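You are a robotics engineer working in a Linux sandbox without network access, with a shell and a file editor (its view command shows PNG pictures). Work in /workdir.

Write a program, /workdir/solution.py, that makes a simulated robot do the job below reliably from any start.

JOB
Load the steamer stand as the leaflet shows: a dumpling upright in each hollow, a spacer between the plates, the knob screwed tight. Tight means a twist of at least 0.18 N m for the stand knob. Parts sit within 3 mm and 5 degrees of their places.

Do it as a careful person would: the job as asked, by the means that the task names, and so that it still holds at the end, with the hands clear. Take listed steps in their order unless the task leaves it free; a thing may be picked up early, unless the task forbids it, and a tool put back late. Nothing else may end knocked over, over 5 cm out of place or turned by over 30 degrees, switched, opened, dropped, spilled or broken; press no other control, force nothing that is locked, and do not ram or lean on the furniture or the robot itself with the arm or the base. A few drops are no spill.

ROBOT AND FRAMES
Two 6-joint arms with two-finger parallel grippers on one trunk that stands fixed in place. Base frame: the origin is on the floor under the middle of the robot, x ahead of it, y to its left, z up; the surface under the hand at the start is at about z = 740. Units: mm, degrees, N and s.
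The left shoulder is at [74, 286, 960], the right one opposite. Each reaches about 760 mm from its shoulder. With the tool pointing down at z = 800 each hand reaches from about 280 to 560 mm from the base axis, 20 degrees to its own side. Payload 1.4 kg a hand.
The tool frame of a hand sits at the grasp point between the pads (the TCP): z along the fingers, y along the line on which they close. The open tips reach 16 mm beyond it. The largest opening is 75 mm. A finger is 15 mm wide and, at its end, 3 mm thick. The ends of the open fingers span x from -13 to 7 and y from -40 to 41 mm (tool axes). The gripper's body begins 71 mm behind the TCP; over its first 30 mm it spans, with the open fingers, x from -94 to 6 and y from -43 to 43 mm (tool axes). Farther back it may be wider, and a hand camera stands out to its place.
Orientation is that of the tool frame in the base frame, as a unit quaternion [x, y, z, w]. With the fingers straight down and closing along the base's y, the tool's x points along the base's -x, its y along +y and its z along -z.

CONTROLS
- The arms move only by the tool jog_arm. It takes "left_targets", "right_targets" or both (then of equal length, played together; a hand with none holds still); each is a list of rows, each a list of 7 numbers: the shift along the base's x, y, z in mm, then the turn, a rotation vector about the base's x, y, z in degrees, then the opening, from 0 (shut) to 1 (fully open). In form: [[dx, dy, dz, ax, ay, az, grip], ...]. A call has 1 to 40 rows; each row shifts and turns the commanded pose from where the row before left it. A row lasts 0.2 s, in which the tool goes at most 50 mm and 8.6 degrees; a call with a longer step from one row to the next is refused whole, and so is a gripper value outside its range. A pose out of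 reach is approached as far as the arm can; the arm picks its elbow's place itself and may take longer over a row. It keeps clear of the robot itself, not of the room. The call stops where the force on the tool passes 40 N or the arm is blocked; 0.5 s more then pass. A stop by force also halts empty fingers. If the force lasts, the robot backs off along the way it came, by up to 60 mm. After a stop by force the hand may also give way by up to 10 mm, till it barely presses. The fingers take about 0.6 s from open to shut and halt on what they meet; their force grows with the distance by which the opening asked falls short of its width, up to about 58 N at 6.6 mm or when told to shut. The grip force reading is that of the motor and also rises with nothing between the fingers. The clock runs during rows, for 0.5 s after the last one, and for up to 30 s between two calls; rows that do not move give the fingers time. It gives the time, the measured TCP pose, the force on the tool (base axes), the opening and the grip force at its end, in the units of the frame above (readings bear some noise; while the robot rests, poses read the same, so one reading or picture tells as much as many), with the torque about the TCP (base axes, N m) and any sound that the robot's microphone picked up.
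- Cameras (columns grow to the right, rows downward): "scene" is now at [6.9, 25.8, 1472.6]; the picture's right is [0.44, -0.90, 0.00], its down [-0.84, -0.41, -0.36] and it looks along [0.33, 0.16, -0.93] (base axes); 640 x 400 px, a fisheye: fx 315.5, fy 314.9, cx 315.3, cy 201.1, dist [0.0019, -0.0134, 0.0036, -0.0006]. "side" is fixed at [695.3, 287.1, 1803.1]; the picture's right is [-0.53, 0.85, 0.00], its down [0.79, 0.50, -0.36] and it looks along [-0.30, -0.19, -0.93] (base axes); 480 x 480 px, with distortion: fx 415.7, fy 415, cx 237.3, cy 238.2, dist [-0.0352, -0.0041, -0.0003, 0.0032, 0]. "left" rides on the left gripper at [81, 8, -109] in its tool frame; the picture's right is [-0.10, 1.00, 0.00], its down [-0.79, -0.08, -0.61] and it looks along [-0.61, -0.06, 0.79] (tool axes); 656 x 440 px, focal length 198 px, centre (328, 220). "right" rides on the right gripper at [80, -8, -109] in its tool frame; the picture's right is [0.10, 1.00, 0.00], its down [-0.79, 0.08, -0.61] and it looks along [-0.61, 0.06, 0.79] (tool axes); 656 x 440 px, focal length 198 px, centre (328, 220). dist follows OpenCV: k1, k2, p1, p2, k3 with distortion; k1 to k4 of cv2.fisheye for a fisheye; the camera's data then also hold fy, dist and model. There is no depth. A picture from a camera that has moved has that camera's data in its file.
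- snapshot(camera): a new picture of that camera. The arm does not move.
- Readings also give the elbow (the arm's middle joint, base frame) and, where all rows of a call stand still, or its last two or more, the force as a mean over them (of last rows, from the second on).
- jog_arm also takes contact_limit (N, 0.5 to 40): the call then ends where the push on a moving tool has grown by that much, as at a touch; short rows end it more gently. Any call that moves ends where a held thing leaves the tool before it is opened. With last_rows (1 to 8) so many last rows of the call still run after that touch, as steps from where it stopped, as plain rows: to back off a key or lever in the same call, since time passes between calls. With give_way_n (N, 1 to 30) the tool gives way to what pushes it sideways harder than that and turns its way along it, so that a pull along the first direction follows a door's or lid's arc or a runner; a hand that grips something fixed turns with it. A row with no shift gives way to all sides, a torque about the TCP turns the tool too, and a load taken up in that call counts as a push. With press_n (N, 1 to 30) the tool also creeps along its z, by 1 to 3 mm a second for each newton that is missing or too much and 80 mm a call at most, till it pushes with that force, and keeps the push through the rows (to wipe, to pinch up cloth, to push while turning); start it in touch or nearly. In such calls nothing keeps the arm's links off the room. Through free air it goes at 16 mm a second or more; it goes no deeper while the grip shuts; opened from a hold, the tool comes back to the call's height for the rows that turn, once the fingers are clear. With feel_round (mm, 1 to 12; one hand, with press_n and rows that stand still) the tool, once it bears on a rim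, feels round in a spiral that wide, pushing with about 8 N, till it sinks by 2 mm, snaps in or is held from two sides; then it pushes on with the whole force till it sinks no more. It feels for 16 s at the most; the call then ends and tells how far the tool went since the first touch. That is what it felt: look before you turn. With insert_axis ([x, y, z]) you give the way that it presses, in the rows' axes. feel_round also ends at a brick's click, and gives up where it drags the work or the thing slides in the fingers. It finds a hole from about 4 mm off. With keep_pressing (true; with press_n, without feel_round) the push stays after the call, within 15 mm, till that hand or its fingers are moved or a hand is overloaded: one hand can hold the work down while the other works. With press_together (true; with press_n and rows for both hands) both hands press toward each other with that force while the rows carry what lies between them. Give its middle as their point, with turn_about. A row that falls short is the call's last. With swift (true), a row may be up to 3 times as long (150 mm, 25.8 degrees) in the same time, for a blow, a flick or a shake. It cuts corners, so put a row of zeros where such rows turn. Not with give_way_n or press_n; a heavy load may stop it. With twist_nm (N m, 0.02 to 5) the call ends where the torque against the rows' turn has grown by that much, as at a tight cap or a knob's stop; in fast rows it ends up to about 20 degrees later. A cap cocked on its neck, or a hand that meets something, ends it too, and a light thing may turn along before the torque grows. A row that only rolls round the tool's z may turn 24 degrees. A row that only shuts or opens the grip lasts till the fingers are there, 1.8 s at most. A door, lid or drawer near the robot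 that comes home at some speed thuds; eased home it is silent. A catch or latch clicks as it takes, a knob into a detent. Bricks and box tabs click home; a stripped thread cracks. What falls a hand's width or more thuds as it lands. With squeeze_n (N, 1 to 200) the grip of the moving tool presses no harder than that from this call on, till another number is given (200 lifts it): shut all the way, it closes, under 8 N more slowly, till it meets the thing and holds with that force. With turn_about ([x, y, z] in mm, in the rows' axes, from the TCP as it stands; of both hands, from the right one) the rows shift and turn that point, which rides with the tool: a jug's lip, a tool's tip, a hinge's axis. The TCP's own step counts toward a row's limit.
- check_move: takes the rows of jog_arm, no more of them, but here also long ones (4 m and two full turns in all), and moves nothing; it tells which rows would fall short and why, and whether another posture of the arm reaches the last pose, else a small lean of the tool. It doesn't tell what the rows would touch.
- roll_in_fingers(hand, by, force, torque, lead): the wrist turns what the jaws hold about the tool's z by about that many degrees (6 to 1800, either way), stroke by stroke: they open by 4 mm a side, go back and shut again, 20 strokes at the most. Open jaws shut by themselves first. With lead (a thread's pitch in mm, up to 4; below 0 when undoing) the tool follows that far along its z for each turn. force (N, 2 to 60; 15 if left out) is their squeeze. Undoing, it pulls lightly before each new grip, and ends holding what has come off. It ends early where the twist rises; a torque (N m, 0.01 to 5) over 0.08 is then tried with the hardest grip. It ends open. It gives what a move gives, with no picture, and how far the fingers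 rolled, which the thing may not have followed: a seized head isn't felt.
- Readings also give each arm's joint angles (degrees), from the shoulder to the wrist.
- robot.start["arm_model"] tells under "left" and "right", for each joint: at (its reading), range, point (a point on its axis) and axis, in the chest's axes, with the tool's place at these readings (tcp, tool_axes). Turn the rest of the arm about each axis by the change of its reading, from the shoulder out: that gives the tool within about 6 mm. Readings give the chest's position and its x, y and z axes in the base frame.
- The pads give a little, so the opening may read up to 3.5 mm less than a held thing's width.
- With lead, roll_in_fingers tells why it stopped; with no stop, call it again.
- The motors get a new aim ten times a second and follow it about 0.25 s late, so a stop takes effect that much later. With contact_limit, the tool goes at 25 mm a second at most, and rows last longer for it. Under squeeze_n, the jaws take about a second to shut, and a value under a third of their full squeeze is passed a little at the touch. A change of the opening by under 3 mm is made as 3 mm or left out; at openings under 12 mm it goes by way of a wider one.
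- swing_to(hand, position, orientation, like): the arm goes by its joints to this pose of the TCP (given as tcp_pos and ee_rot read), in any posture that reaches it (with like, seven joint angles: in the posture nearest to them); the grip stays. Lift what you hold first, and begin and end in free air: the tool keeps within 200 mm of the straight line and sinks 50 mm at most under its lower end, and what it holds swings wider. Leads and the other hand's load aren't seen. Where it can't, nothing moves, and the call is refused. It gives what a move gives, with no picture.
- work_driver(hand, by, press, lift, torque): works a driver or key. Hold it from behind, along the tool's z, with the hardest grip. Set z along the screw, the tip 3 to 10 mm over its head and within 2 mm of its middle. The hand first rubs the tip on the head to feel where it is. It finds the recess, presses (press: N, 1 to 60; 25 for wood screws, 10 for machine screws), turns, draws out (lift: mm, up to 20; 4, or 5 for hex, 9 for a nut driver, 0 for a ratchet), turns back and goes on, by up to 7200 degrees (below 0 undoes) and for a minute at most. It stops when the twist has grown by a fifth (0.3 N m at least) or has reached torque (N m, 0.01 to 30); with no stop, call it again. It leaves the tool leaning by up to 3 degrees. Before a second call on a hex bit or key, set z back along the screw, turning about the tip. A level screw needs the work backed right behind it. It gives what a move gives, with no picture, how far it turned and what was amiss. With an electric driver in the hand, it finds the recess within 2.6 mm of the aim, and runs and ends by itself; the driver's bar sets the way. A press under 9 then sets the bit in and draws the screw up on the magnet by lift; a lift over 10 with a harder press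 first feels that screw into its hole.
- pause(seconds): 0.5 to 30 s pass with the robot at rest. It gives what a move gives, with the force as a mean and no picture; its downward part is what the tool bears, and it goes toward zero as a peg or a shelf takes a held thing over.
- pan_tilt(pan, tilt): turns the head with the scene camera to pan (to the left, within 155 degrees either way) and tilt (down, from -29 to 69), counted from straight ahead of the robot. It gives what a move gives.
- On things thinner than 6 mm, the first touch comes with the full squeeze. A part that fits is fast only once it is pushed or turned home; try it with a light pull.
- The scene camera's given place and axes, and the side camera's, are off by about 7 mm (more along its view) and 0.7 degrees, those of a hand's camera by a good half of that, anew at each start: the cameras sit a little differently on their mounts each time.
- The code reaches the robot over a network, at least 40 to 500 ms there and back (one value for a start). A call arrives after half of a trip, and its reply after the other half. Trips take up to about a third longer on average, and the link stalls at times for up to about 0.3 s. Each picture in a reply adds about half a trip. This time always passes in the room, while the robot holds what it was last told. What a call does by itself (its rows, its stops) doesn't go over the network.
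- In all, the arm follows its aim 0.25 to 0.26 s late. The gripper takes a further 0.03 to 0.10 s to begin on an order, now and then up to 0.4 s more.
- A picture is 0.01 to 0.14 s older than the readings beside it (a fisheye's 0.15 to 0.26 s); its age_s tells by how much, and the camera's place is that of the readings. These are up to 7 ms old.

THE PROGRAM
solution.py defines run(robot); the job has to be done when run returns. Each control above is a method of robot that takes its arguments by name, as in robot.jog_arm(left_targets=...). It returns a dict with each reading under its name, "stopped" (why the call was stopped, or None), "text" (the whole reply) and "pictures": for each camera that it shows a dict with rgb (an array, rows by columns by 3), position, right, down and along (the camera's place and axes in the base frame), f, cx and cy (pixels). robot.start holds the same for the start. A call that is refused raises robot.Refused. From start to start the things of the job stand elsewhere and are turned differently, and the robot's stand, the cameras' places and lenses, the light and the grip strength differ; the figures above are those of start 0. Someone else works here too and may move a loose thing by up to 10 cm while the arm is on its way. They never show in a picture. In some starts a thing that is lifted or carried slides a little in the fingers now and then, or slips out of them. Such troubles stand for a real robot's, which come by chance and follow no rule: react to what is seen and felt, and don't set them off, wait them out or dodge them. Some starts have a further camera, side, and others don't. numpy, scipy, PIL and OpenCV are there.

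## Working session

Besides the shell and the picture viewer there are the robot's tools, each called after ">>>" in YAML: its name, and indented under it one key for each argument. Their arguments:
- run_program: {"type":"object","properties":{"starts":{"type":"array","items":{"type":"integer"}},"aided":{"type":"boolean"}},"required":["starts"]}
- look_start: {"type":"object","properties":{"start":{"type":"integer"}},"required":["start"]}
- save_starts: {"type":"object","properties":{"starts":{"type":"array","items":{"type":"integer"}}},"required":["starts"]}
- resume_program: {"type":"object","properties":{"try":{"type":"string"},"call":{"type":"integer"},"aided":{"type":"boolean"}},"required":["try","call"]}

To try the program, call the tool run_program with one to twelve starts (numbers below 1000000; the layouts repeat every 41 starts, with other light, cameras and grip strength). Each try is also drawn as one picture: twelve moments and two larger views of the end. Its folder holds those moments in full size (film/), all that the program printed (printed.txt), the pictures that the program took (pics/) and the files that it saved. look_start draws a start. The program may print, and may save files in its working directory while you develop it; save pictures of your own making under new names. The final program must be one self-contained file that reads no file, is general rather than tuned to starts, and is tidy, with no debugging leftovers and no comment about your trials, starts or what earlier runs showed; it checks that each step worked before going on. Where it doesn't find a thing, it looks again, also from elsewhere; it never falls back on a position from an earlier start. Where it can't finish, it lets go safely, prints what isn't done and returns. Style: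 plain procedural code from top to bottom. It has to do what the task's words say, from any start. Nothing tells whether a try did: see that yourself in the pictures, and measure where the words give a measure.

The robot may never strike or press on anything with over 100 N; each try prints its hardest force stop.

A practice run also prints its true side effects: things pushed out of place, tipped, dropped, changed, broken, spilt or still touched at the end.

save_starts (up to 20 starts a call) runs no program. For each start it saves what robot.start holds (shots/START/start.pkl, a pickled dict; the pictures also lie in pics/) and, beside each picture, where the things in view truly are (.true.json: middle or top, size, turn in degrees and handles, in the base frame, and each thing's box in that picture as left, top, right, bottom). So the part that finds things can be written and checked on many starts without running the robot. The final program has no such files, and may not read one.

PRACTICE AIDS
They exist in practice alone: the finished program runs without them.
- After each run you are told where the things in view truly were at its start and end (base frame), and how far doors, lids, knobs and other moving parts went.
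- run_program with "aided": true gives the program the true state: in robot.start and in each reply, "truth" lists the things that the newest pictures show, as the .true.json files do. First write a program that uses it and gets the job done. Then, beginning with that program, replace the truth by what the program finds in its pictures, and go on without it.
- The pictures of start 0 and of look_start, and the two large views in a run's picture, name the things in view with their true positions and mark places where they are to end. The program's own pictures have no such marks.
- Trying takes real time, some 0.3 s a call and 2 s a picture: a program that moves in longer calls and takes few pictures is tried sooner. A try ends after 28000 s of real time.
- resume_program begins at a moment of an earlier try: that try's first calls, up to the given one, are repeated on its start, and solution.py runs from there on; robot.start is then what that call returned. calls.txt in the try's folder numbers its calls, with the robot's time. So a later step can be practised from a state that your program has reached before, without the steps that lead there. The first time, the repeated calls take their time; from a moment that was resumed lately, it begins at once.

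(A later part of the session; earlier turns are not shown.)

```bash
cd /workdir; cat src/p6_skills.py
```

```text
# ---------------------------------------------------------------- what is where

def in_tool(thing, tool):
    return new_thing(thing.kind, (thing.place - tool[0]) @ tool[1], tool[1].T @ thing.axes)


def in_room(load, tool):
    return new_thing(load.kind, tool[0] + tool[1] @ load.place, tool[1] @ load.axes)


def yaw_of(thing):
    return bearing(thing.axes[:, 0])


def stack(kind=None):
    """The parts that are in their places, from the bottom up."""
    return sorted((thing for thing in W.things if thing.done and kind in (None, thing.kind)), key=lambda thing: thing.place[2])


def loose(kind):
    return [thing for thing in obstacles() if thing.kind == kind and not thing.done]


def lies_on(plate, kind, place):
    return plate.kind == "plate" and kind in SMALL and length((plate.place - place)[:2]) < RADIUS["plate"]


def astray():
    """Loose parts that lie on a plate."""
    return [thing for thing in obstacles() if not thing.done and any(lies_on(other, thing.kind, thing.place) for other in obstacles())]


def fallen(thing):
    """Whether a loose part has to be stood up first; on a plate, it may lean more than can be seen."""
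    return lean_of(thing) > 20 or thing in astray()


def seat():
    """Where the next part comes to rest on the rod."""
    return W.stand.place + UP * sum(HEIGHT[thing.kind] for thing in stack() if thing.kind in ("stand", "plate", "spacer"))


def rod_top():
    return W.stand.place + HEIGHT["rod"] * UP


def hollows():
    return on_thing(stack("plate")[-1], HOLLOWS)


def empty_hollows():
    return [n for n, base in enumerate(hollows()) if all(length(thing.place - base) > 10 for thing in stack("dumpling"))]


def sits_right(dumpling, within):
    return lean_of(dumpling) < 20 and length(hollows() - dumpling.place).min() < within


def held_things(view):
    arm = W.arms.get(view.camera)
    return [in_room(arm.load, view.tool)] if arm and arm.load else []


def in_the_way(view, kind, place, but=None):
    """What may hide a part at a place or blur its outline; of a plate that it lies on, only the hub."""
    level = support_height(kind, place)
    others = [other for other in with_rod(obstacles(but)) if other.place[2] + HEIGHT[other.kind] > level]
    return [new_thing("spacer", other.place + 4 * UP) if lies_on(other, kind, place) else other for other in others] + held_things(view)


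def lose(thing):
    """Forget a part that is not where it was thought to be; it will be searched for."""
    W.things.remove(thing)
    W.lost_at = thing.place
    return thing


def spot(view, thing):
    """Refine where a loose thing is and which way up. Says whether the picture shows that."""
    others = in_the_way(view, thing.kind, waist_of(thing), thing)
    on_steel = thing.kind == "dumpling" and any(lies_on(other, thing.kind, thing.place) for other in obstacles())
    found, seen, fits = fit_outline(view, thing, SLIDING, others)
    good = (seen > 0.3 and fits > 0.6 or thing.kind == "stand" and seen > 0.12 and fits > 0.8) and not on_steel
    found, score = found if good else thing, 0
    if thing.kind == "plate" and good:
        found, score = fit_holes(view, found, SLIDING_AND_SPINNING, others)
        found, good = new_thing("plate", at_height(found.place, thing.place[2]), about(2, yaw_of(found))), score >= 8
    elif thing.kind == "dumpling" and thing.sure and lean_of(thing) > 20:
        found, score, _ = dumpling_from([sight_dumpling(view, waist_of(thing), 10)], waist_of(thing), thing.axes[:, 2])
        good = score > LIKELY - 0.07
    elif thing.kind == "dumpling":
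        standing = found if lean_of(found) < 20 else resting("dumpling", waist_of(found))
        pleated, score = fit_pleats(view, standing, square(6 if good else 9), others)
        found, good = (pleated, True) if score > PLEATED else (found, good and thing.sure and length(found.place - thing.place) < 5)
    elif thing.kind in FALLEN and not (good and thing.sure):
        found = identify(view, thing.kind, waist_of(found), others)
        good = found is not None
    note("spot", thing.kind, good, good and (found.place, found.place - thing.place, round(lean_of(found))), "%.2f %.2f %.2f" % (seen, fits, score), "doubt %.2f" % view.doubt, vs_truth(found or thing))
    if good:
        thing.place, thing.axes, thing.sure = found.place, found.axes, True
    return good


def study_dumpling(view, dumpling):
    """Find out from several sides how a dumpling lies. Says whether it is there."""
    waist, sightings, dumpling.sure = waist_of(resting("dumpling", waist_of(dumpling))) + 4 * UP, [], False
    for view in chain([view], islice(views_of(waist), 3)):
        if sightings and spot(view, dumpling):
            return True
        sightings.append(sight_dumpling(view, waist, 15))
        found, score, lead = dumpling_from(sightings, waist)
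        note("study", found.place, "%d %d %.2f %.2f" % (lean_of(found), bearing(found.axes[:, 2]), score, lead), vs_truth(found))
        if len(sightings) > 1 and (lead > 0.12 or score < LIKELY - 0.1):
            break
    if score > LIKELY:
        found = found if lean_of(found) > 35 else resting("dumpling", waist_of(found))
        dumpling.place, dumpling.axes, dumpling.sure = found.place, found.axes, True
    return dumpling.sure


def spot_or_lose(view, thing):
    """Spot a part, from other sides if something is there that this picture does not show well. Says whether this picture did."""
    if spot(view, thing):
        return True
    pixels = project(view, waist_of(thing) + square(4, 2)[None])
    if sample((view.grades["table"] + view.grades["leaf"]).astype(np.float32), pixels, 0).mean() < 0.6:
        others = islice(views_of(waist_of(thing)), 4 if thing.kind in SMALL else 1)
        if study_dumpling(view, thing) if thing.kind == "dumpling" else any(spot(other, thing) for other in others):
            return False
    W.mirages.append(lose(thing))
    raise Trouble(f"the {thing.kind} is not where it was")


def top_layer():
    """The top plate, or else the stand, and what it bears."""
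    return [thing for thing in stack() if thing.place[2] >= (stack("plate") or [W.stand])[-1].place[2]]


def spin_about_rod(things, angle):
    spin, rod = about(2, angle), W.stand.place
    for thing in things:
        thing.place, thing.axes = rod + spin @ (thing.place - rod), spin @ thing.axes


def spot_stand(view):
    """Refine where the stand is, by its top plate once it has one. Says whether that worked."""
    before, top = W.stand.place, (stack("plate") or [W.stand])[-1]
    if top is W.stand:
        found, seen, fits = fit_outline(view, top, SLIDING, obstacles(top) + held_things(view))
        good = seen > 0.45 and fits > 0.55
        found = found if length(found.place - before) > 2.5 else top
        note("stand", found.place - before, "%.2f %.2f" % (seen, fits), "doubt %.2f" % view.doubt, vs_truth(found))
    else:
        others = top_layer()[1:] + [new_thing("rod", before)] + held_things(view)
        found, holes = fit_holes(view, top, SLIDING_AND_SPINNING, others)
        good = holes >= 7
        if not good:
            found, holes = fit_holes(view, top, SLIDING_AND_SPINNING, others, 22)
            good = holes >= 10
        note("stack", found.place - top.place, "%.1f" % (yaw_of(found) - yaw_of(top)), holes, "doubt %.2f" % view.doubt, vs_truth(found))
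    if good and (view.doubt < 1.2 or length(found.place - top.place) > 6):
        spin_about_rod(top_layer(), yaw_of(found) - yaw_of(top))
        for thing in stack():
            thing.place = thing.place + (found.place - before) * [1, 1, 0]
    return good


def on_the_rod(view, kind, base):
    """The part, if the picture shows one of this kind on the rod with its base there; else None."""
    guess = new_thing(kind, base)
    if kind == "plate":
        found, holes = fit_holes(view, guess, SLIDING_AND_SPINNING, [new_thing("rod", W.stand.place)])
        guess.axes, guess.done = about(2, yaw_of(found)), holes >= 9
    else:
        core = base + 0.75 * CLOUDS[kind][::6] + HEIGHT[kind] / 8 * UP
        cover = sample(np.float32(view.grades[kind] * in_sight(view, [])), project(view, core + square(3, 1.5)[:, None]), 0).mean(1).max()
        guess.done = cover > {"spacer": 0.33, "knob": 0.92}[kind]
        note("cover %.2f" % cover)
    note("on the rod?", kind, guess.done, vs_truth(guess))
    guess.sure = True
    return guess if guess.done else None


def still_holds(arm):
    if arm.load.kind == "dumpling":
        return 22 < arm.width < 38 and arm.pinch > 0.7
    return -4.5 < arm.width - HOLDS[arm.load.kind].width < 3


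def fit_held_plate(view, plate):
    """Fit the holes of a plate that may have slid, tipped or turned in the fingers."""
    best = plate, 0
    for tip, down in product((0, 4, -4, 8, -8, 12, -12, 16, -16), (0, 4, 8)):
        guess = moved(plate, np.r_[-down * UP, tip * view.tool[1][:, 1]], view.tool[0])
        best = max(best, fit_holes(view, guess, 5 * np.eye(6), yaws=np.arange(-18, 19.0)), key=lambda fit: fit[1])
        if best[1] >= 14:
            break
    return best


def check_load(arm, view, standing=False):
    """Measure how the part sits in the fingers: where it stands as they shut, or later how far it has slid down. Says whether that worked."""
    load, held = arm.load, in_room(arm.load, view.tool)
    if not still_holds(arm):
        raise Trouble(f"the {load.kind} has left the fingers")
    across = view.tool[1][:, 1]
    along = np.cross(across, UP) if standing else UP
    if load.kind == "plate":
        found, holes = fit_held_plate(view, held)
        good = holes >= 8
        note("holes", holes)
    elif load.kind == "dumpling":
        reach = np.arange(-5, 5.1, 0.5) if standing else np.arange(-15, 5, 0.5)
        shifts = np.array([far * along + aside * across for far in reach for aside in np.arange(-1.5, 2, 0.5)])
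        found, score = fit_pleats(view, held, shifts, squash=np.eye(3) - (1 - arm.width / 36.4) * np.outer(across, across))
        good = score > PLEATED
        note("pleats %.2f" % score)
    else:
        found, seen, fits = fit_outline(view, held, np.c_[[30 * along, 5 * across], np.zeros((2, 3))])
        good = seen > 0.15 and fits > 0.5
        note("outline %.2f %.2f" % (seen, fits))
    note("in hand", load.kind, good, (found.place - held.place) @ np.array([along, across]).T, turn_of(found.axes @ held.axes.T), arm.width, arm.pinch, vs_truth(held))
    steepness = -unit(held.place - view.place)[2]
    shown = steepness > 0.35 if standing else abs(found.place - held.place)[2] > 2
    if standing and load.kind == "dumpling":  # half of what looks like a shift along the jaws is an error in the camera's height
        found.place = held.place + (found.place - held.place) * 0.5 * (steepness > 0.5)
    if good and (shown or load.kind == "plate"):
        found = in_tool(found, view.tool)
        load.place, load.axes = found.place, found.axes
    return good


# ---------------------------------------------------------------- taking and putting

def hover_over(arm, thing, load, heading):
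    """Go over a part and look at it. Says whether it stands as the plan took it to."""
    def go_there():
        make_room_for(arm)
        jaws(arm, HOLDS[thing.kind].width + HOLDS[thing.kind].slack)
        travel(arm, place + HOVER * UP, axes)

    before, (place, axes) = new_thing(thing.kind, thing.place, thing.axes), pose_for(load, thing.place, heading)
    go_there()
    stayed = spot_or_lose(look(arm), thing)
    spin = wrap(yaw_of(thing) - yaw_of(before), 90) if thing.kind == "plate" else 0
    as_planned = length(thing.place - before.place) < 10 and thing.axes[:, 2] @ before.axes[:, 2] > 0.95 and abs(spin) < 4
    if as_planned and not stayed:
        go_there()
    return as_planned


def grip(arm, thing, load):
    """Shut the jaws on a part, which they centre between them."""
    jaws(arm, 0, HOLDS[thing.kind].squeeze)
    view = look(arm)
    arm.load = in_tool(thing, view.tool)
    note("grip", arm.load.place - load.place, arm.width, arm.pinch)
    arm.load.place[1], arm.load.tilt, arm.load.thing = load.place[1], load.tilt, thing
    check_load(arm, view, standing=True)


def take(arm, thing, load, heading):
    place, axes = off_the_deck(*pose_for(load, thing.place, heading))
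    come_down(arm, place, axes, (2.5, 2.2), load.place)
    grip(arm, thing, load)
    arm.bears = WEIGHT[thing.kind]
    glide(arm, place + HOVER * UP, axes, 0.3)
    check_load(arm, look(arm))


def let_go(arm, base):
    thing, hold, held = arm.load.thing, HOLDS[arm.load.kind], in_room(arm.load, tool_pose(arm))
    thing.place, thing.axes = base, about(2, yaw_of(held))
    if arm.load.tilt is not None:
        lean = FALLEN.get(thing.kind, [lean_of(held)])[0]
        lying = 55 < lean_of(held) < (125 if thing.kind == "spacer" else 181)
        axes = about(2, bearing(held.axes[:, 2])) @ about(1, lean) if lying else np.eye(3)
        thing.place, thing.axes, thing.sure = resting(thing.kind, waist_of(held), axes).place, axes, False
    arm.load, arm.bears = None, 0.0
    jaws(arm, hold.width + hold.slack / 2)
    return thing


def lift_clear(arm, least=HOVER):
    """Lift the hand by the least height and on till it and its load are clear; straight up, if the arm reaches."""
    place, axes = tool_pose(arm)
    inward = -toward(bearing(place - arm.foot))
    places = np.array([place + up * UP + back * inward for back in (0, 25) for up in np.arange(least, 200, 10)])
    spare, gaps = clearance(arm, places, np.tile(axes, (len(places), 1, 1)), max(arm.opening, arm.width), obstacles(), arm.load)
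    merits = np.where(spare > 0.5, np.minimum(gaps, 14) - length((places - place)[:, :2]), -99)
    glide(arm, places[np.argmax(merits.round(3))], axes, 0.3)


def put_down(arm, base, heading):
    """Put the part on the table or the leaf."""
    place, axes = pose_for(arm.load, base, heading)
    make_room_for(arm)
    travel(arm, place + HOVER * UP, axes)
    check_load(arm, look(arm))
    if arm.load.kind == "dumpling":
        come_down(arm, *pose_for(arm.load, base + 2 * UP, heading), (4, 1.8), arm.load.place)
    else:
        glide(arm, *pose_for(arm.load, base + 8 * UP, heading))
        touch_down(arm, *pose_for(arm.load, base, heading))
    thing = let_go(arm, base)
    lift_clear(arm)
    spot_or_lose(look(arm), thing)


def look_at_stand(arm, place, axes):
    """Find the stand from beside a pose over it, where the load does not hide it."""
    target = on_thing(stack("plate")[-1], STEAM_HOLES) if stack("plate") else on_thing(W.stand, CLOUDS["stand"][:72:3])
    offsets = [[way, out, 0, 0, tilt] for way in range(-32, 33, 8) for out in (0, -70, 50) for tilt in (0, 15)]
    places, attitudes = node_poses(arm, as_node(arm, place, axes) + offsets)
    spare, gaps = clearance(arm, places, attitudes, arm.width, obstacles(), arm.load)
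    options = []
    for n in np.flatnonzero((spare > 3) & (gaps > 12)):
        view = Record(**{**vars(arm.view), "tool": (places[n], attitudes[n]), "width": arm.width})
        view.place, view.axes = lens_pose(arm, arm.errors, *view.tool)
        share = sample(in_sight(view, held_things(view)), project(view, target)[None], 0).mean()
        detour = length(places[n] - place) + length(places[n] - tool_pose(arm)[0])
        options.append((0.5 * detour + 3 * offsets[n][4] - 700 * min(share, 0.85), n))
    for _, n in sorted(options)[:10:3]:
        with suppress(NoWay):
            travel(arm, places[n], attitudes[n])
            view = look(arm)
            if arm.load:
                check_load(arm, view)
            if spot_stand(view):
                return
    W.stand_lost, W.lost_at = True, W.stand.place
    raise Trouble("the stand is not where it was")


def onto_rod(arm, heading):
    """Lower the held part over the rod's end; where it lands on that instead, try a little to each side."""
    def pose(up, aside=0):
        return pose_for(arm.load, rod_top() + aside + up * UP, heading)

    def depth():
        if not check_load(arm, look(arm)) and arm.load.kind == "plate":
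            raise Trouble("the plate has shifted in the fingers")
        return rod_top()[2] - in_room(arm.load, tool_pose(arm)).place[2]

    look_at_stand(arm, *pose(22))
    travel(arm, *pose(22))
    depth()
    for aside in np.vstack([np.zeros(3), 2.2 * toward(heading + np.array([0, 180, 90, 270]))]):
        come_down(arm, *pose(4, aside), (1.1, 3), arm.load.place, onward=True)
        glide(arm, *pose(-11, aside), 0.1, False)
        entered = depth()
        note("entered %.1f" % entered, aside, miss_of(arm, *pose(-11, aside)), arm.force)
        if entered > 3.5:
            arm.load.place = arm.load.place - aside @ tool_pose(arm)[1]
            return
    raise Trouble(f"the {arm.load.kind} keeps missing the rod")


def thread_on(arm, heading, yaw=None):
    """Lower a spacer, or a plate with its hollows turned to yaw, down the rod."""
    onto_rod(arm, heading)
    base = seat()
    if yaw is not None:
        heading += wrap(yaw - yaw_of(in_room(arm.load, pose_for(arm.load, base, heading))), 90)
    glide(arm, *pose_for(arm.load, base + 6 * UP, heading), 0.25, False)
    touch_down(arm, *pose_for(arm.load, base, heading))
    thing = let_go(arm, base)
    thing.done = True
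    leave_rod(arm)
    if thing.kind == "spacer" and not on_the_rod(arm.view, "spacer", base):
        lose(thing)
        raise Trouble("the spacer is not to be seen on the rod")


def leave_rod(arm):
    lift_clear(arm, max(HOVER, rod_top()[2] + 20 - tool_pose(arm)[0][2]))
    if not spot_stand(look(arm)):
        look_at_stand(arm, *tool_pose(arm))


def nest(arm, number, heading):
    """Set a dumpling into a hollow of the top plate."""
    def pose(up):
        return off_the_deck(*pose_for(arm.load, hollows()[number] + up * UP, heading))

    travel(arm, *pose(HOVER))
    view = look(arm)
    check_load(arm, view)
    if not spot_stand(view):
        look_at_stand(arm, *pose(HOVER + 40))
        travel(arm, *pose(HOVER))
    come_down(arm, *pose(2.0), (1.4, 1.8), arm.load.place)
    dumpling = let_go(arm, hollows()[number])
    lift_clear(arm)
    view = look(arm)
    spot_stand(view)
    dumpling.place, dumpling.sure = hollows()[number], False
    spot_or_lose(view, dumpling)
    note("NESTED", dumpling.place - hollows()[number], vs_truth(dumpling))
    dumpling.done = lean_of(dumpling) < 20
    if dumpling.done and not sits_right(dumpling, 3.3):
        review(dumpling)
    if not dumpling.done:
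        raise Trouble("the dumpling does not sit right in its hollow")


# ---------------------------------------------------------------- screwing

PITCH, THREAD_LENGTH, TIGHT = 1.25, 7.0, 0.38  # the twist read for tight leaves room for the joints' friction


def stroke_range(arm, load):
    """The first and last heading of the longest clockwise stroke that the arm can give the knob."""
    headings = bearing(W.stand.place - arm.foot) + np.arange(120, -121, -5.0)
    solids = [thing for thing in obstacles() if thing.kind != "knob"]
    spare = spare_angle(arm, motor_angles(arm, *pose_for(load, seat(), headings)))
    good = (spare > 5) & np.isfinite(heading_costs(arm, load, seat(), 30, HOLDS["knob"].slack, solids, headings))
    runs = [run[good[run]] for run in np.split(np.arange(len(good)), np.flatnonzero(np.diff(good)) + 1)]
    run = max(runs, key=len)
    return (headings[run[0]], headings[run[-1]]) if len(run) else (0.0, 0.0)


def stroke(arm, first, last):
    """Turn the gripped knob, in ever smaller steps as it nears its seat. Says whether it is tight.

    The hand presses down meanwhile: only its friction on the table keeps the stand from turning along.
    """
    heading, twist = first, 0.0
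    base = in_room(arm.load, tool_pose(arm)).place
    while heading > last and twist < TIGHT:
        arm.bears = -2.4 if twist > 0.13 or W.turned > 1500 else -0.8
        step = min(12 if twist > 0.13 else 28 if W.turned > 1500 else 80, heading - last)
        heading, W.turned = heading - step, W.turned + step
        glide(arm, *pose_for(arm.load, at_height(W.stand.place, base[2]), heading), 1.2 if step > 30 else 0.7, False)
        twist = arm.torque[2]
        note("turn %d" % W.turned, in_room(arm.load, tool_pose(arm)).place - seat(), arm.force, arm.torque)
    arm.bears = 0.0
    glide(arm, *pose_for(arm.load, at_height(W.stand.place, base[2]), heading + 10 * twist), 0.7, False)
    return twist >= TIGHT


def screw_tight(arm, load):
    """Screw the knob down, stroke by stroke."""
    knob, (first, last) = stack("knob")[0], stroke_range(arm, load)

    def base():
        return seat() + max(THREAD_LENGTH - PITCH * W.turned / 360, 0) * UP

    while W.turned < 3600:
        if not arm.load:
            if not spot_stand(look(arm)):
                leave_rod(arm)
                travel(arm, *pose_for(load, base() + 30 * UP, first))
            glide(arm, *pose_for(load, base() + 2 * UP, first))
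            knob.place = base()
            grip(arm, knob, load)
        tight = stroke(arm, first + wrap(bearing(tool_pose(arm)[1][:, 1]) - 90 - first), last)
        let_go(arm, base())
        jaws(arm, HOLDS["knob"].width + HOLDS["knob"].slack)
        if tight:
            break
        headings = np.linspace(last, first - 8, 60)
        follow(arm, through(arm, *pose_for(load, base() + 2 * UP, headings)), 1.4)
    lift_clear(arm, 20)
    view = look(arm)
    spot_stand(view)
    found, seen, fits = fit_outline(view, new_thing("knob", seat()), SINKING)
    note("KNOB", found.place - seat(), "%.2f %.2f" % (seen, fits), W.turned, vs_truth(found))
    if not tight:
        raise Trouble("the knob turns without getting tight")
    if fits > 0.5 and found.place[2] > seat()[2] + 3.5:
        raise Trouble("the knob jams above the top plate")
    W.tight = True
```

```bash
cd /workdir; cat src/p7_job.py; cat ex17.py; cat ex4.py
```

```text
# ---------------------------------------------------------------- planning a transfer

def ways_to_put(kind, base, rise):
    """Every arm and hold that can lower such a part onto base, with the cost of each heading."""
    ways, solids = [], [thing for thing in obstacles() if thing not in astray()]
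    for arm in W.arms.values():
        for rank, tilt in enumerate(tilt for tilt in HOLDS[kind].tilts if tilt <= 45):
            load = ideal_load(kind, tilt)
            costs = heading_costs(arm, load, base, rise, HOLDS[kind].slack / 2, solids) + HOLDS[kind].reluctance * rank
            if np.isfinite(costs.min()):
                ways.append(Record(arm=arm, load=load, costs=costs))
    return ways


def ways_to_screw():
    """Every arm and hold that gives the knob long strokes; it is put on where a stroke begins."""
    ways = []
    for arm in W.arms.values():
        for rank, tilt in enumerate(HOLDS["knob"].tilts[:3]):
            load = ideal_load("knob", tilt)
            first, last = stroke_range(arm, load)
            if first - last > 80:
                costs = np.where(abs(wrap(HEADINGS - first + 10)) <= 5, 1200 / (first - last) + 0.2 * rank, np.inf)
                ways.append(Record(arm=arm, load=load, costs=costs))
    return ways


def best_transfer(thing, ways, yaw=None):
    """The cheapest way that can also pick the thing up, with the heading for that; or None."""
    best = None
    for way in sorted(ways, key=lambda way: way.costs.min()):
        if best and way.costs.min() + 3.8 > best.cost:
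            break
        spin = 0 if yaw is None else wrap(yaw - yaw_of(thing), 90)
        picks = heading_costs(way.arm, way.load, thing.place, HOVER, HOLDS[thing.kind].slack, obstacles(thing), HEADINGS - spin)
        total = picks[:, None] + way.costs + abs(wrap(HEADINGS[:, None] - HEADINGS)) / 400
        if yaw is not None:  # a plate has to end at that yaw, and sits fast in the jaws only by two of its hub's eight flats
            total += 3 * ramp(abs(wrap(HEADINGS[:, None] - yaw - 22.5, 45)), 4, 10)
            total[(HEADINGS[:, None] - HEADINGS) % 90 != 0] = np.inf
        if np.isfinite(total.min()) and (best is None or total.min() < best.cost):
            best = Record(**vars(way), cost=total.min(), thing=thing, pick=HEADINGS[np.argmin(total.min(1))] - spin)
    return best


def best_heading(arm, base, rise, yaw=None):
    """The handiest heading for lowering the part that is held onto base."""
    headings = HEADINGS
    if yaw is not None:
        headings = yaw - yaw_of(in_room(arm.load, pose_for(arm.load, base, 0.0))) + np.arange(0, 360, 90)
    now = bearing(tool_pose(arm)[1][:, 1]) - 90
    costs = heading_costs(arm, arm.load, base, rise, HOLDS[arm.load.kind].slack / 2, obstacles(), headings)
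    if not np.isfinite(costs.min()):
        raise Trouble(f"the {arm.load.kind} cannot be put in its place as it is held")
    return headings[np.argmin(costs + abs(wrap(headings - now)) / 400)]


def nearest_arm(place):
    return min(W.arms.values(), key=lambda arm: length((place - arm.foot)[:2]))


def reach_to(thing):
    return length((waist_of(thing) - nearest_arm(thing.place).foot)[:2])


def reach_costs(arm, load, bases):
    """How awkward it is for the joints alone to take a part from each of these places."""
    headings = bearing(bases - arm.foot)[:, None] + np.arange(-90, 91, 30)
    places, axes = pose_for(load, bases[:, None], headings)
    spare = np.minimum(*(spare_angle(arm, motor_angles(arm, places + up * UP, axes)) for up in (0, HOVER))).max(1)
    return np.where(spare > 3, 60 / np.clip(spare, 3, 25), np.inf)


def free_places(thing):
    """Where a part could be put, and what speaks against each place; dumplings belong on the leaf."""
    step = 2 if thing.kind == "stand" else 4
    places = PLAN[::step, ::step].reshape(-1, 3)
    on_leaf = plan_value(W.room_on_leaf, places) * (thing.kind == "dumpling")
    room = np.maximum(plan_value(W.room_on_table, places), on_leaf) - RADIUS[thing.kind]
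    for other in obstacles(thing):
        radii = sum(RADIUS["plate" if kind == "stand" else kind] for kind in (thing.kind, other.kind))
        room = np.minimum(room, length((places - other.place)[:, :2]) - radii)
    costs = 2.5 * ramp(room, 40, 12) + 12 * (on_leaf <= 0) * (thing.kind == "dumpling")
    return (places + 4 * UP * (on_leaf > 0)[:, None])[room > 10], costs[room > 10]


def bases_at(places, load):
    """Where a load's base is as it touches down at these places."""
    return places if load.tilt is None else places - UP * (CLOUDS[load.kind] @ (attitude(0, load.tilt) @ load.axes)[2]).min()


def best_put(arm, load, thing, places, costs, then=None):
    """The cheapest of the most promising places, as cost, base and heading. A hold that has to work there next is given as load and turn."""
    best, bases, costs = (np.inf, None, None), bases_at(places, load), costs.copy()
    for _ in range(24):
        n = np.argmin(costs)
        if not costs[n] + 3.8 < best[0]:
            break
        puts = sum(heading_costs(arm, hold, bases[n], HOVER, HOLDS[thing.kind].slack, obstacles(thing), HEADINGS + turned)
                   for hold, turned in [(load, 0)] + ([then] if then else []))
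        best = min(best, (costs[n] + puts.min(), bases[n], HEADINGS[np.argmin(puts)]), key=lambda option: option[0])
        costs[length(places - places[n]) < (20 if np.isfinite(puts.min()) else 35)] = np.inf
    return best


def ways_to_pick(thing):
    """Every arm and hold that can take an upright part, with the best heading and its cost."""
    ways = []
    for arm, (rank, tilt) in product(W.arms.values(), enumerate(HOLDS[thing.kind].tilts)):
        load, headings = ideal_load(thing.kind, tilt), bearing(thing.place - arm.foot) + HEADINGS / (4 if tilt > 50 else 1)
        costs = heading_costs(arm, load, thing.place, HOVER, HOLDS[thing.kind].slack, obstacles(thing), headings)
        if np.isfinite(costs.min()):
            reluctance = 0.3 * HOLDS[thing.kind].reluctance * rank + stretch_of(thing.kind, tilt)
            ways.append((arm, load, headings[np.argmin(costs)], costs.min() + reluctance))
    return ways


def shift_thing(thing, places, wishes):
    """Move a loose part to one of these places; wishes gives the cost of each. Says whether there was a way."""
    options = [(wishes + reach_costs(arm, load, places) + cost, arm, load, pick) for arm, load, pick, cost in ways_to_pick(thing)]
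    best = None
    for costs, arm, load, pick in sorted(options, key=lambda option: option[0].min()):
        if best is None or costs.min() + 3.8 < best[0]:
            cost, place, put = best_put(arm, load, thing, places, costs)
            if np.isfinite(cost) and (best is None or cost < best[0]):
                best = cost, arm, load, pick, place, put
    if best is None:
        return False
    _, arm, load, pick, place, put = best
    note("SHIFT", thing.kind, thing.place, "->", place, arm.name, "tilt %.0f" % tilt_of(load), pick, put, "cost %.1f" % best[0])
    if hover_over(arm, thing, load, pick):
        take(arm, thing, load, pick)
        put_down(arm, place, put)
    return True


def set_aside(arm):
    """Put what the hand holds down on a free place nearby."""
    places, cramped = free_places(arm.load.thing)
    costs = cramped + reach_costs(arm, arm.load, bases_at(places, arm.load)) + length(places - tool_pose(arm)[0]) / 150
    cost, base, heading = best_put(arm, arm.load, arm.load.thing, places, costs)
    if not np.isfinite(cost):
        raise Trouble(f"there is no place to put the {arm.load.kind} down")
    arm.load.thing.sure = False
    put_down(arm, base, heading)


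def ways_to_pitch(thing):
    """For each arm and each tilt that it may end with, the best hold on a fallen part; the cheapest first.

    Jaws that come askew turn a hard part till it lies square between them; a spacer also end to end.
    """
    askew = wrap(HEADINGS, 90 if thing.kind == "spacer" else 180) * (20 < lean_of(thing) < 160)
    picks, ways = bearing(thing.axes[:, 2]) + HEADINGS, {}
    tilts = PITCHES + {"dumpling": (), "spacer": (54, 57), "knob": (54, 57)}[thing.kind]
    for arm, first, depth in product(W.arms.values(), tilts, (7, 3.5)):
        centred = fallen_load(thing, 0, first, depth)
        centred.place = waist_of(centred)
        costs = heading_costs(arm, centred, waist_of(thing), HOVER, HOLDS[thing.kind].slack, obstacles(thing), picks)
        for n in np.flatnonzero(np.isfinite(costs) & (abs(askew) <= 30)):
            spin = askew[n] * (thing.kind != "dumpling")
            load = fallen_load(thing, picks[n] - spin, first, depth)
            for last in PITCHES if first in PITCHES else (50,):
                left = lean_of(in_room(load, (0, attitude(0, last))))
                left = min(left, 180 - left) if thing.kind == "spacer" else left
                cost = costs[n] + abs(askew[n]) / 15 + 7 / depth + max(left, 10) / 6 + 8 * (left > SMALL[thing.kind]) + abs(last - first) / 60
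                if (arm.name, last) not in ways or cost < ways[arm.name, last].cost:
                    ways[arm.name, last] = Record(arm=arm, load=load, pick=picks[n], spin=spin, last=last, left=left, cost=cost)
    return sorted(ways.values(), key=lambda way: way.cost)


def set_upright(thing):
    """Pitch a fallen part up till it can right itself, or lay it down so that the hand can do that next. Says whether there was a way."""
    places, cramped = free_places(thing)
    for way in ways_to_pitch(thing):
        pitched = Record(**{**vars(way.load), "tilt": way.last})
        laid = in_room(pitched, (0, attitude(0, way.last)))
        further = bearing(laid.axes[:, 2]) + 180
        then = (fallen_load(laid, further, max(PITCHES)), further) if way.left > SMALL[thing.kind] else None
        costs = cramped / 2 + reach_costs(way.arm, pitched, bases_at(places, pitched)) + length(places - thing.place) / 150
        cost, base, heading = best_put(way.arm, pitched, thing, places, costs, then)
        if np.isfinite(cost):
            note("UPRIGHT", thing.kind, thing.place, "%d %d" % (lean_of(thing), bearing(thing.axes[:, 2])), "->", base, way.arm.name, "pick %d" % way.pick, way.spin, way.load.tilt, way.last, "left %d" % way.left, heading, "cost %.1f %.1f" % (way.cost, cost))
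            if hover_over(way.arm, thing, way.load, way.pick):
                squared = moved(thing, np.r_[np.zeros(5), way.spin], waist_of(thing))
                thing.place, thing.axes = squared.place, squared.axes
                take(way.arm, thing, way.load, way.pick)
                way.arm.load.tilt = way.last
                put_down(way.arm, bases_at(at_height(base, support_height(thing.kind, base)), way.arm.load), heading)
            return True
    return False


def bring_nearer(thing, ways):
    """Stand a part where one of these ways can pick it up. Says whether there was a way."""
    places, cramped = free_places(thing)
    wishes = np.min([np.minimum(reach_costs(way.arm, way.load, places), length(places - way.arm.foot) / 10) + way.costs.min() for way in ways], 0)
    away = length(places - thing.place)
    return shift_thing(thing, places, wishes + cramped + away / 300 + 99 * (away < 30))


def clear_round(thing):
    """Move a loose neighbour away that keeps the hands from a part. Says whether there is one that can be moved."""
    def graspable_without(others):
        things, W.things = W.things, [each for each in W.things if each not in others]
        found = ways_to_pitch(thing) if fallen(thing) else ways_to_pick(thing)
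        W.things = things
        return bool(found)

    near = [other for other in obstacles(thing) if not other.done and length(other.place - thing.place) < 160 + RADIUS[other.kind]]
    if near and graspable_without(near):
        for other in sorted(near, key=lambda other: (not graspable_without([other]), length(other.place - thing.place))):
            places, cramped = free_places(other)
            wishes = cramped + 20 * ramp(length(places - thing.place) - RADIUS[other.kind], 200, 80) + length(places - other.place) / 150
            if set_upright(other) if fallen(other) else shift_thing(other, places, wishes):
                return True
    return False


def fetch(kind, ways, yaw=None):
    """Pick up the handiest part of a kind, after bringing one within reach if need be. Returns the arm."""
    for arm in W.arms.values():
        if arm.load and arm.load.kind == kind and arm.load.tilt is None:
            if any(way.arm is arm and abs(tilt_of(way.load) - tilt_of(arm.load)) < 8 for way in ways):
                make_room_for(arm)
                return arm
        if arm.load:
            set_aside(arm)
    if not ways:
        raise Trouble(f"neither arm can put the {kind} in its place")
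    for _ in range(10):
        if any(set_upright(thing) for thing in loose(kind) if fallen(thing)):
            continue
        things = sorted((thing for thing in loose(kind) if not fallen(thing)), key=lambda thing: length(thing.place - W.stand.place))
        plans = [plan for plan in (best_transfer(thing, ways, yaw) for thing in things[:4]) if plan]
        plan = min(plans, key=lambda plan: plan.cost + things.index(plan.thing) / 2, default=None)
        awkward = plan is None or plan.cost > min(way.costs.min() for way in ways) + 16
        if awkward and any(bring_nearer(thing, ways) for thing in things):
            continue
        if plan is None and any(clear_round(thing) for thing in loose(kind)):
            continue
        if plan is None:
            raise Trouble(f"neither arm can take the {kind}" if loose(kind) else f"no {kind} has been found")
        note("FETCH", kind, plan.thing.place, plan.arm.name, "tilt %.0f" % tilt_of(plan.load), "pick %.0f" % plan.pick, "cost %.1f" % plan.cost)
        if hover_over(plan.arm, plan.thing, plan.load, plan.pick):
            take(plan.arm, plan.thing, plan.load, plan.pick)
            return plan.arm
    raise Trouble(f"no {kind} could be brought within reach")


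# ---------------------------------------------------------------- the steps of the job

def stand_cost(places):
    near, far = np.sort([length((places - arm.foot)[..., :2]) for arm in W.arms.values()], 0)
    return np.maximum(near - 365, 0) / 5 + np.maximum(310 - near, 0) / 5 + np.maximum(far - 400, 0) / 40


def place_stand():
    """Move the stand to where the arms can work from above its rod."""
    if "stand" in missing():
        raise Trouble("the stand has not been found")
    empty_hands()
    places, cramped = free_places(W.stand)
    wishes = stand_cost(places) + cramped + length(places - W.stand.place) / 100
    W.stand_moves += 1
    if stand_cost(W.stand.place) < wishes.min() + 1 + W.stand_moves:
        W.stand.done = True
    elif not (shift_thing(W.stand, places, wishes) or clear_round(W.stand)):
        raise Trouble("neither arm can move the stand")


def gather():
    """Bring a part nearer that takes a stretched arm, while the stack is not yet in that arm's way."""
< truncated lines 275-276 >
...thing in sorted(obstacles(), key=reach_to):
        way = Record(arm=nearest_arm(W.stand.place), load=ideal_load(thing.kind, 0), costs=np.zeros(1))
        if reach_to(thing) > 640 and not fallen(thing) and (bring_nearer(thing, [way]) or clear_round(thing)):
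            return
    W.gathered = True


def add_plate():
    yaw = yaw_of(stack("plate")[0]) if stack("plate") else bearing(W.stand.place - nearest_arm(W.stand.place).foot)
    rise = (rod_top() - seat())[2] + 22
    arm = fetch("plate", ways_to_put("plate", seat(), rise), yaw)
    thread_on(arm, best_heading(arm, seat(), rise, yaw), yaw)


def twist_of_top_plate():
    return wrap(yaw_of(stack("plate")[0]) - yaw_of(stack("plate")[-1]), 90)


def turn_plate():
    """Turn the top plate on the rod till its hollows lie over those of the first."""
    plate, options = stack("plate")[-1], []
    rise, slack = rod_top()[2] - plate.place[2] + 22, HOLDS["plate"].slack
    solids = [thing for thing in obstacles(plate) if thing.kind != "spacer" or not thing.done]
    for arm, tilt in product(W.arms.values(), HOLDS["plate"].tilts[:6]):
        load = ideal_load("plate", tilt)
        costs = heading_costs(arm, load, plate.place, rise, slack, solids) + reach_costs(arm, load, plate.place[None])
        options.append((costs.min() + abs(tilt) / 20, arm, load, HEADINGS[np.argmin(costs)]))
    cost, arm, load, heading = min(options, key=lambda option: option[0])
    if not np.isfinite(cost):
        raise Trouble("neither arm can turn the top plate")
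    note("TURN", twist_of_top_plate(), arm.name, tilt_of(load), heading, cost)
    make_room_for(arm)
    jaws(arm, HOLDS["plate"].width + slack)
    travel(arm, *pose_for(load, plate.place + rise * UP, heading))
    spot_stand(look(arm))
    twist = twist_of_top_plate()
    glide(arm, *pose_for(load, plate.place + 14 * UP, heading))
    come_down(arm, *pose_for(load, plate.place, heading), (2.5, 2.2), load.place)
    jaws(arm, 0, HOLDS["plate"].squeeze)
    glide(arm, *pose_for(load, plate.place + UP, heading + twist), 0.2, False)
    spin_about_rod(top_layer(), twist)
    jaws(arm, HOLDS["plate"].width + slack / 2)
    leave_rod(arm)


def add_spacer():
    rise = (rod_top() - seat())[2] + 22
    arm = fetch("spacer", ways_to_put("spacer", seat(), rise))
    thread_on(arm, best_heading(arm, seat(), rise))


def add_dumpling():
    number = empty_hollows()[0]
    arm = fetch("dumpling", ways_to_put("dumpling", hollows()[number], HOVER))
    nest(arm, number, best_heading(arm, hollows()[number], HOVER))


def add_knob():
    arm = fetch("knob", ways_to_screw())
    onto_rod(arm, stroke_range(arm, arm.load)[0])
    knob = arm.load.thing
    knob.place, knob.done, W.turned = seat() + THREAD_LENGTH * UP, True, 0.0
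    screw_tight(arm, ideal_load("knob", tilt_of(arm.load)))


def tighten_knob():
    """Take up the screwing again with the knob already on the rod."""
    way = min(ways_to_screw(), key=lambda way: way.costs.min(), default=None)
    if way is None:
        raise Trouble("neither arm can turn the knob")
    make_room_for(way.arm)
    jaws(way.arm, HOLDS["knob"].width + HOLDS["knob"].slack)
    place, axes = pose_for(way.load, stack("knob")[0].place, stroke_range(way.arm, way.load)[0])
    travel(way.arm, place + 30 * UP, axes)
    screw_tight(way.arm, way.load)


def next_kind():
    """The kind of part that the leaflet asks for next; None once all are on."""
    plates, spacers = len(stack("plate")), len(stack("spacer"))
    if not stack("stand"):
        return "stand"
    if plates and empty_hollows():
        return "dumpling"
    if plates < COUNT["plate"]:
        return "plate" if plates == spacers else "spacer"
    return None if stack("knob") else "knob"


def next_step():
    """What is to be done next; None when all is done."""
    if stack("plate") and not stack("knob") and abs(twist_of_top_plate()) > 3.5:
        return turn_plate
    if stack("stand") and not W.gathered:
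        return gather
    steps = {"stand": place_stand, "plate": add_plate, "dumpling": add_dumpling, "spacer": add_spacer, "knob": add_knob}
    return steps[next_kind()] if next_kind() else None if W.tight else tighten_knob


# ---------------------------------------------------------------- searching and recovering

def missing():
    return [kind for kind in COUNT if sum(thing.kind == kind for thing in W.things) < COUNT[kind]]


def review(thing):
    """Look closely at a small part that has been dropped, moved or perhaps hit."""
    view = next(views_of(waist_of(thing)), None)
    if view is None:
        W.mirages.append(lose(thing))
        raise Trouble(f"neither hand gets near the {thing.kind}")
    if thing.done:
        spot_stand(view)
    spot_or_lose(view, thing)
    thing.done = thing.done and sits_right(thing, 4.0)


def welcome(found):
    """Take in a part that a search has turned up, unless it cannot be there or a closer look shows that it is not."""
    level = support_height(found.kind, found.place)
    others = [other for other in obstacles() if other.place[2] + HEIGHT[other.kind] > level and not lies_on(other, found.kind, found.place)]
    apart = all(length((waist_of(found) - waist_of(other))[:2]) > 0.8 * (RADIUS[found.kind] + RADIUS[other.kind]) for other in others)
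    mirages = sum(other.kind == found.kind and length(other.place - found.place) < 12 for other in W.mirages)
    leaflet = found.kind not in FALLEN and plan_value(W.to_leaflet, found.place) < 3
    if found.kind in missing() and apart and mirages < 3 and not leaflet and plan_value(W.on_table, found.place):
        found.sure = not W.surveyed
        W.things.append(found)
        W.stand = found if found.kind == "stand" else W.stand
        note("found", found.kind, found.place, lean_of(found), vs_truth(found))
        if found.kind in SMALL and not found.sure:
            lost_at = W.lost_at
            with suppress(Trouble):
                review(found)
            W.lost_at = lost_at


def search_plate(view, plate):
    """Take in the small parts that lie on a plate."""
    for kind in set(missing()) & set(SMALL):
        if plate.done:
            spot_stand(view)
        else:
            spot(view, plate)
        others = in_the_way(view, kind, plate.place)
        if kind == "dumpling":
            candidates = [scan_for_dumpling(view, plate, [other for other in others if other.kind == kind])]
        else:
            candidates = [identify(view, kind, found.place, others) for found in find_shapes(view, kind, plate.place, 70, others, plate.place[2] + 7)[:2]]
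        for found in candidates:
            if found and lies_on(plate, kind, found.place):
                welcome(found)


def search_view(view):
    """Take in the missing parts that a picture shows."""
    def close_to(place):
        offset = place - view.place
        return view.camera in HANDS and length(offset) < 330 and unit(offset) @ view.axes[:, 2] > 0.65

    if next_kind() in {"plate", "spacer", "knob"} & set(missing()) and not W.stand_lost and close_to(seat()):
        if length((W.lost_at - seat())[:2]) < 30:  # it may have slipped from the fingers and down the rod
            found = on_the_rod(view, next_kind(), seat() + THREAD_LENGTH * UP * (next_kind() == "knob"))
            W.things += [found] if found else []
    for plate in stack("plate")[-1:] * (not W.stand_lost) + loose("plate"):
        if close_to(plate.place):
            search_plate(view, plate)
    for kind in missing():
        for found in find_shapes(view, kind, (450, 100), 600, obstacles() + held_things(view) if W.surveyed else ()):
            welcome(found)
    if W.stand_lost:
        top = (stack("plate") or [W.stand])[-1]
        others = [thing for thing in obstacles() if not thing.done] + held_things(view)
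        for found in find_shapes(view, top.kind, top.place, 130, others, top.place[2])[:1]:
            shift = found.place - top.place
            for thing in stack():
                thing.place = thing.place + shift
            W.stand_lost, W.stand.done = False, top is not W.stand
            note("found the stand", shift, view.camera)


def search_views():
    """Pictures for a search: with the hands as they are, with the head, of each plate, then from all round."""
    for arm in W.arms.values():
        if not parked(arm):
            yield look(arm)
    plates = sorted(stack("plate")[-1:] + loose("plate"), key=lambda plate: length((plate.place - W.lost_at)[:2]))
    if stack("stand") and not W.stand_lost and length((W.lost_at - seat())[:2]) < 110:
        yield from islice(views_of(seat()), 2)
    make_room_for(None)
    yield head_view(10, 55)
    for plate in plates if set(missing()) & set(SMALL) else ():
        yield from islice(views_of(plate.place + DECK * UP), 3)
    for pan in (-15, 35):
        make_room_for(None)
        yield head_view(pan, 62)
    stations = [(arm, *survey_pose(arm, *station)) for arm in W.arms.values() for station in SURVEY]
    for arm, place, axes in sorted(stations, key=lambda station: (length(station[0].foot - W.lost_at), length(station[1] - W.lost_at))):
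        make_room_for(arm)
        with suppress(NoWay):
            travel(arm, place + 25 * UP, axes)
            yield look(arm)


def search():
    views = search_views()
    while (missing() or W.stand_lost) and (view := next(views, None)):
        search_view(view)
    if W.stand_lost:
        raise Trouble("the search has not found the stand")
    for thing in obstacles():
        if thing.kind in SMALL and not thing.sure:
            review(thing)


def clear_hands():
    """After a step has failed: let go of what is in its place or has left the fingers, and lift the hands clear."""
    for arm in W.arms.values():
        if arm.load and arm.load.thing.done:
            let_go(arm, arm.load.thing.place)
        elif arm.load and not still_holds(arm):
            arm.load.thing.place = in_room(arm.load, tool_pose(arm)).place
            lose(arm.load.thing)
            arm.load, arm.bears = None, 0.0
            for thing in obstacles():
                exposed = not thing.done or (thing.kind == "dumpling" and thing.place[2] > stack("plate")[-1].place[2])
                thing.sure = thing.sure and not (exposed and length((thing.place - W.lost_at)[:2]) < 50)
        elif arm.load and arm.slips > 1:
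            jaws(arm, 0, HOLDS[arm.load.kind].squeeze)
        if arm.shut and not arm.load:
            jaws(arm, min(max(arm.width + 14, 36), JAW_SPAN))
        if not parked(arm):
            lift_clear(arm, 0)


def empty_hands():
    for arm in W.arms.values():
        if arm.load:
            set_aside(arm)


def work():
    """Take the steps in their order; after one that fails, find out how things lie and go on from there."""
    failures = in_a_row = in_vain = 0
    while in_a_row or next_step():
        checkpoint()
        try:
            if in_a_row:
                clear_hands()
                search()
                in_vain = in_vain + 1 if next_kind() in missing() and not loose(next_kind()) else 0
                if in_a_row % 2 == 0:
                    empty_hands()
            if next_step():
                next_step()()
            in_a_row = 0
        except Trouble as trouble:
            failures, in_a_row = failures + 1, in_a_row + 1
            if in_a_row > 8 or in_vain > 2 or failures > 50:
                raise
            print(f"Trying again: {trouble}.")


def wake(robot):
    vars(W).clear()
    vars(W).update(robot=robot, random=np.random.default_rng(0), arms={name: new_arm(name, robot.start) for name in HANDS},
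                   lean=np.zeros(3), fit=np.zeros(79), sightings={name: [] for name in HANDS},
                   map_places=np.zeros((0, 2)), map_looks=np.zeros((0, 128), np.float32), things=[], mirages=[], surveyed=False,
                   stand=None, stand_moves=0, stand_lost=False, lost_at=np.array([450, 100, TABLE]), gathered=False, turned=0.0, tight=False)


def survey():
    """Map the table and find the parts."""
    view = head_view()
    map_fixtures(view)
    search_view(view)
    W.surveyed = True
    search()


def run(robot):
    wake(robot)
    try:
        calibrate()
        survey()
        work()
        print("The steamer stand is loaded and its knob is tight.")
    except Trouble as trouble:
        left = [f"{COUNT[kind] - len(stack(kind))} x {kind}" for kind in list(COUNT)[1:] if len(stack(kind)) < COUNT[kind]]
        print(f"Giving up: {trouble}. Not done: {', '.join(left + ['tightening the knob'])}.")
    if W.surveyed:
        for wind_down in (clear_hands, empty_hands, lambda: make_room_for(None)):
            with suppress(Trouble):
                wind_down()
def raw(arm,openings,sq=None):
    o={} if sq in (None,arm.squeeze) else {'squeeze_n':sq}; arm.squeeze=sq or arm.squeeze; arm.opening=openings[-1]; t=W.robot.time
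    r=W.robot.jog_arm(**{arm.name+'_targets':[[0]*6+[w/75] for w in openings]},**o); read_arm(arm,r)
    if r['stopped']:
        for a in W.arms.values(): a.aim=a.q.copy()
    return '%.1f/%.1f/%.1f%s'%(arm.width,arm.pinch,W.robot.time-t,'!' if r['stopped'] else '')
VARIANTS=[(38.5,3),(39.0,3),(39.0,2.6)]
def body(robot):
    wake(robot); calibrate(); survey(); k=int(abs(W.stand.place[0])); rng=np.random.default_rng(k)
    for n,d in enumerate(sorted(loose('dumpling'),key=lambda d:length(d.place-W.arms['right'].foot))):
        best=(np.inf,)
        for arm in sorted(W.arms.values(),key=lambda a:length(a.foot-d.place)):
            for tilt in ([0,12,24,35,45] if n<4 else [12,24,35,45] if n<7 else [24,35,12] if n<10 else [35,45,24]):
                load=ideal_load('dumpling',tilt); c=heading_costs(arm,load,d.place,HOVER,12,obstacles(d))
                if c.min()<12 and not np.isfinite(best[0]): best=c.min(),arm,load,HEADINGS[np.argmin(c)],tilt
        if not np.isfinite(best[0]): continue
        _,arm,load,h,tilt=best; out=[]; ask,sq=VARIANTS[(n+k)%3]
        try:
            hover_over(arm,d,load,h); p,a=pose_for(load,d.place,h); come_down(arm,p,a,(2.5,2.2),load.place)
            for i in range(24):
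                out.append(raw(arm,[ask],200)+'>'+raw(arm,[0]*5,sq)); w,f=arm.width,arm.pinch
                if f>7: out[-1]+='>'+raw(arm,[0])
                elif i%2: out[-1]+='>'+raw(arm,[w-.4]*2)
                raw(arm,[50])
                if w<27.5 or w+f<32.8: break
                if i==11: lift_clear(arm); spot(look(arm),d); p,a=pose_for(load,d.place,h); come_down(arm,p,a,(2.5,2.2),load.place)
                elif i<23: glide(arm,p+(-1)**i*rng.uniform(0,1.8)*a[:,1]+rng.uniform(-1,2)*UP,a,.3)
            arm.shut=False; lift_clear(arm)
        except Trouble as e:
            out.append('TROUBLE %s'%(str(e)[-40:]))
            with suppress(Trouble): clear_hands()
        say('G','%g,%g'%(ask,sq),arm.name[0],tilt,d.place[:2].round(0),len(out),' '.join(out))
_print0=_print
def _print(s):
    if 'real' in s or 'Trace' in s or 'Error' in s: _print0(s)
def body(robot): _run(robot)
```

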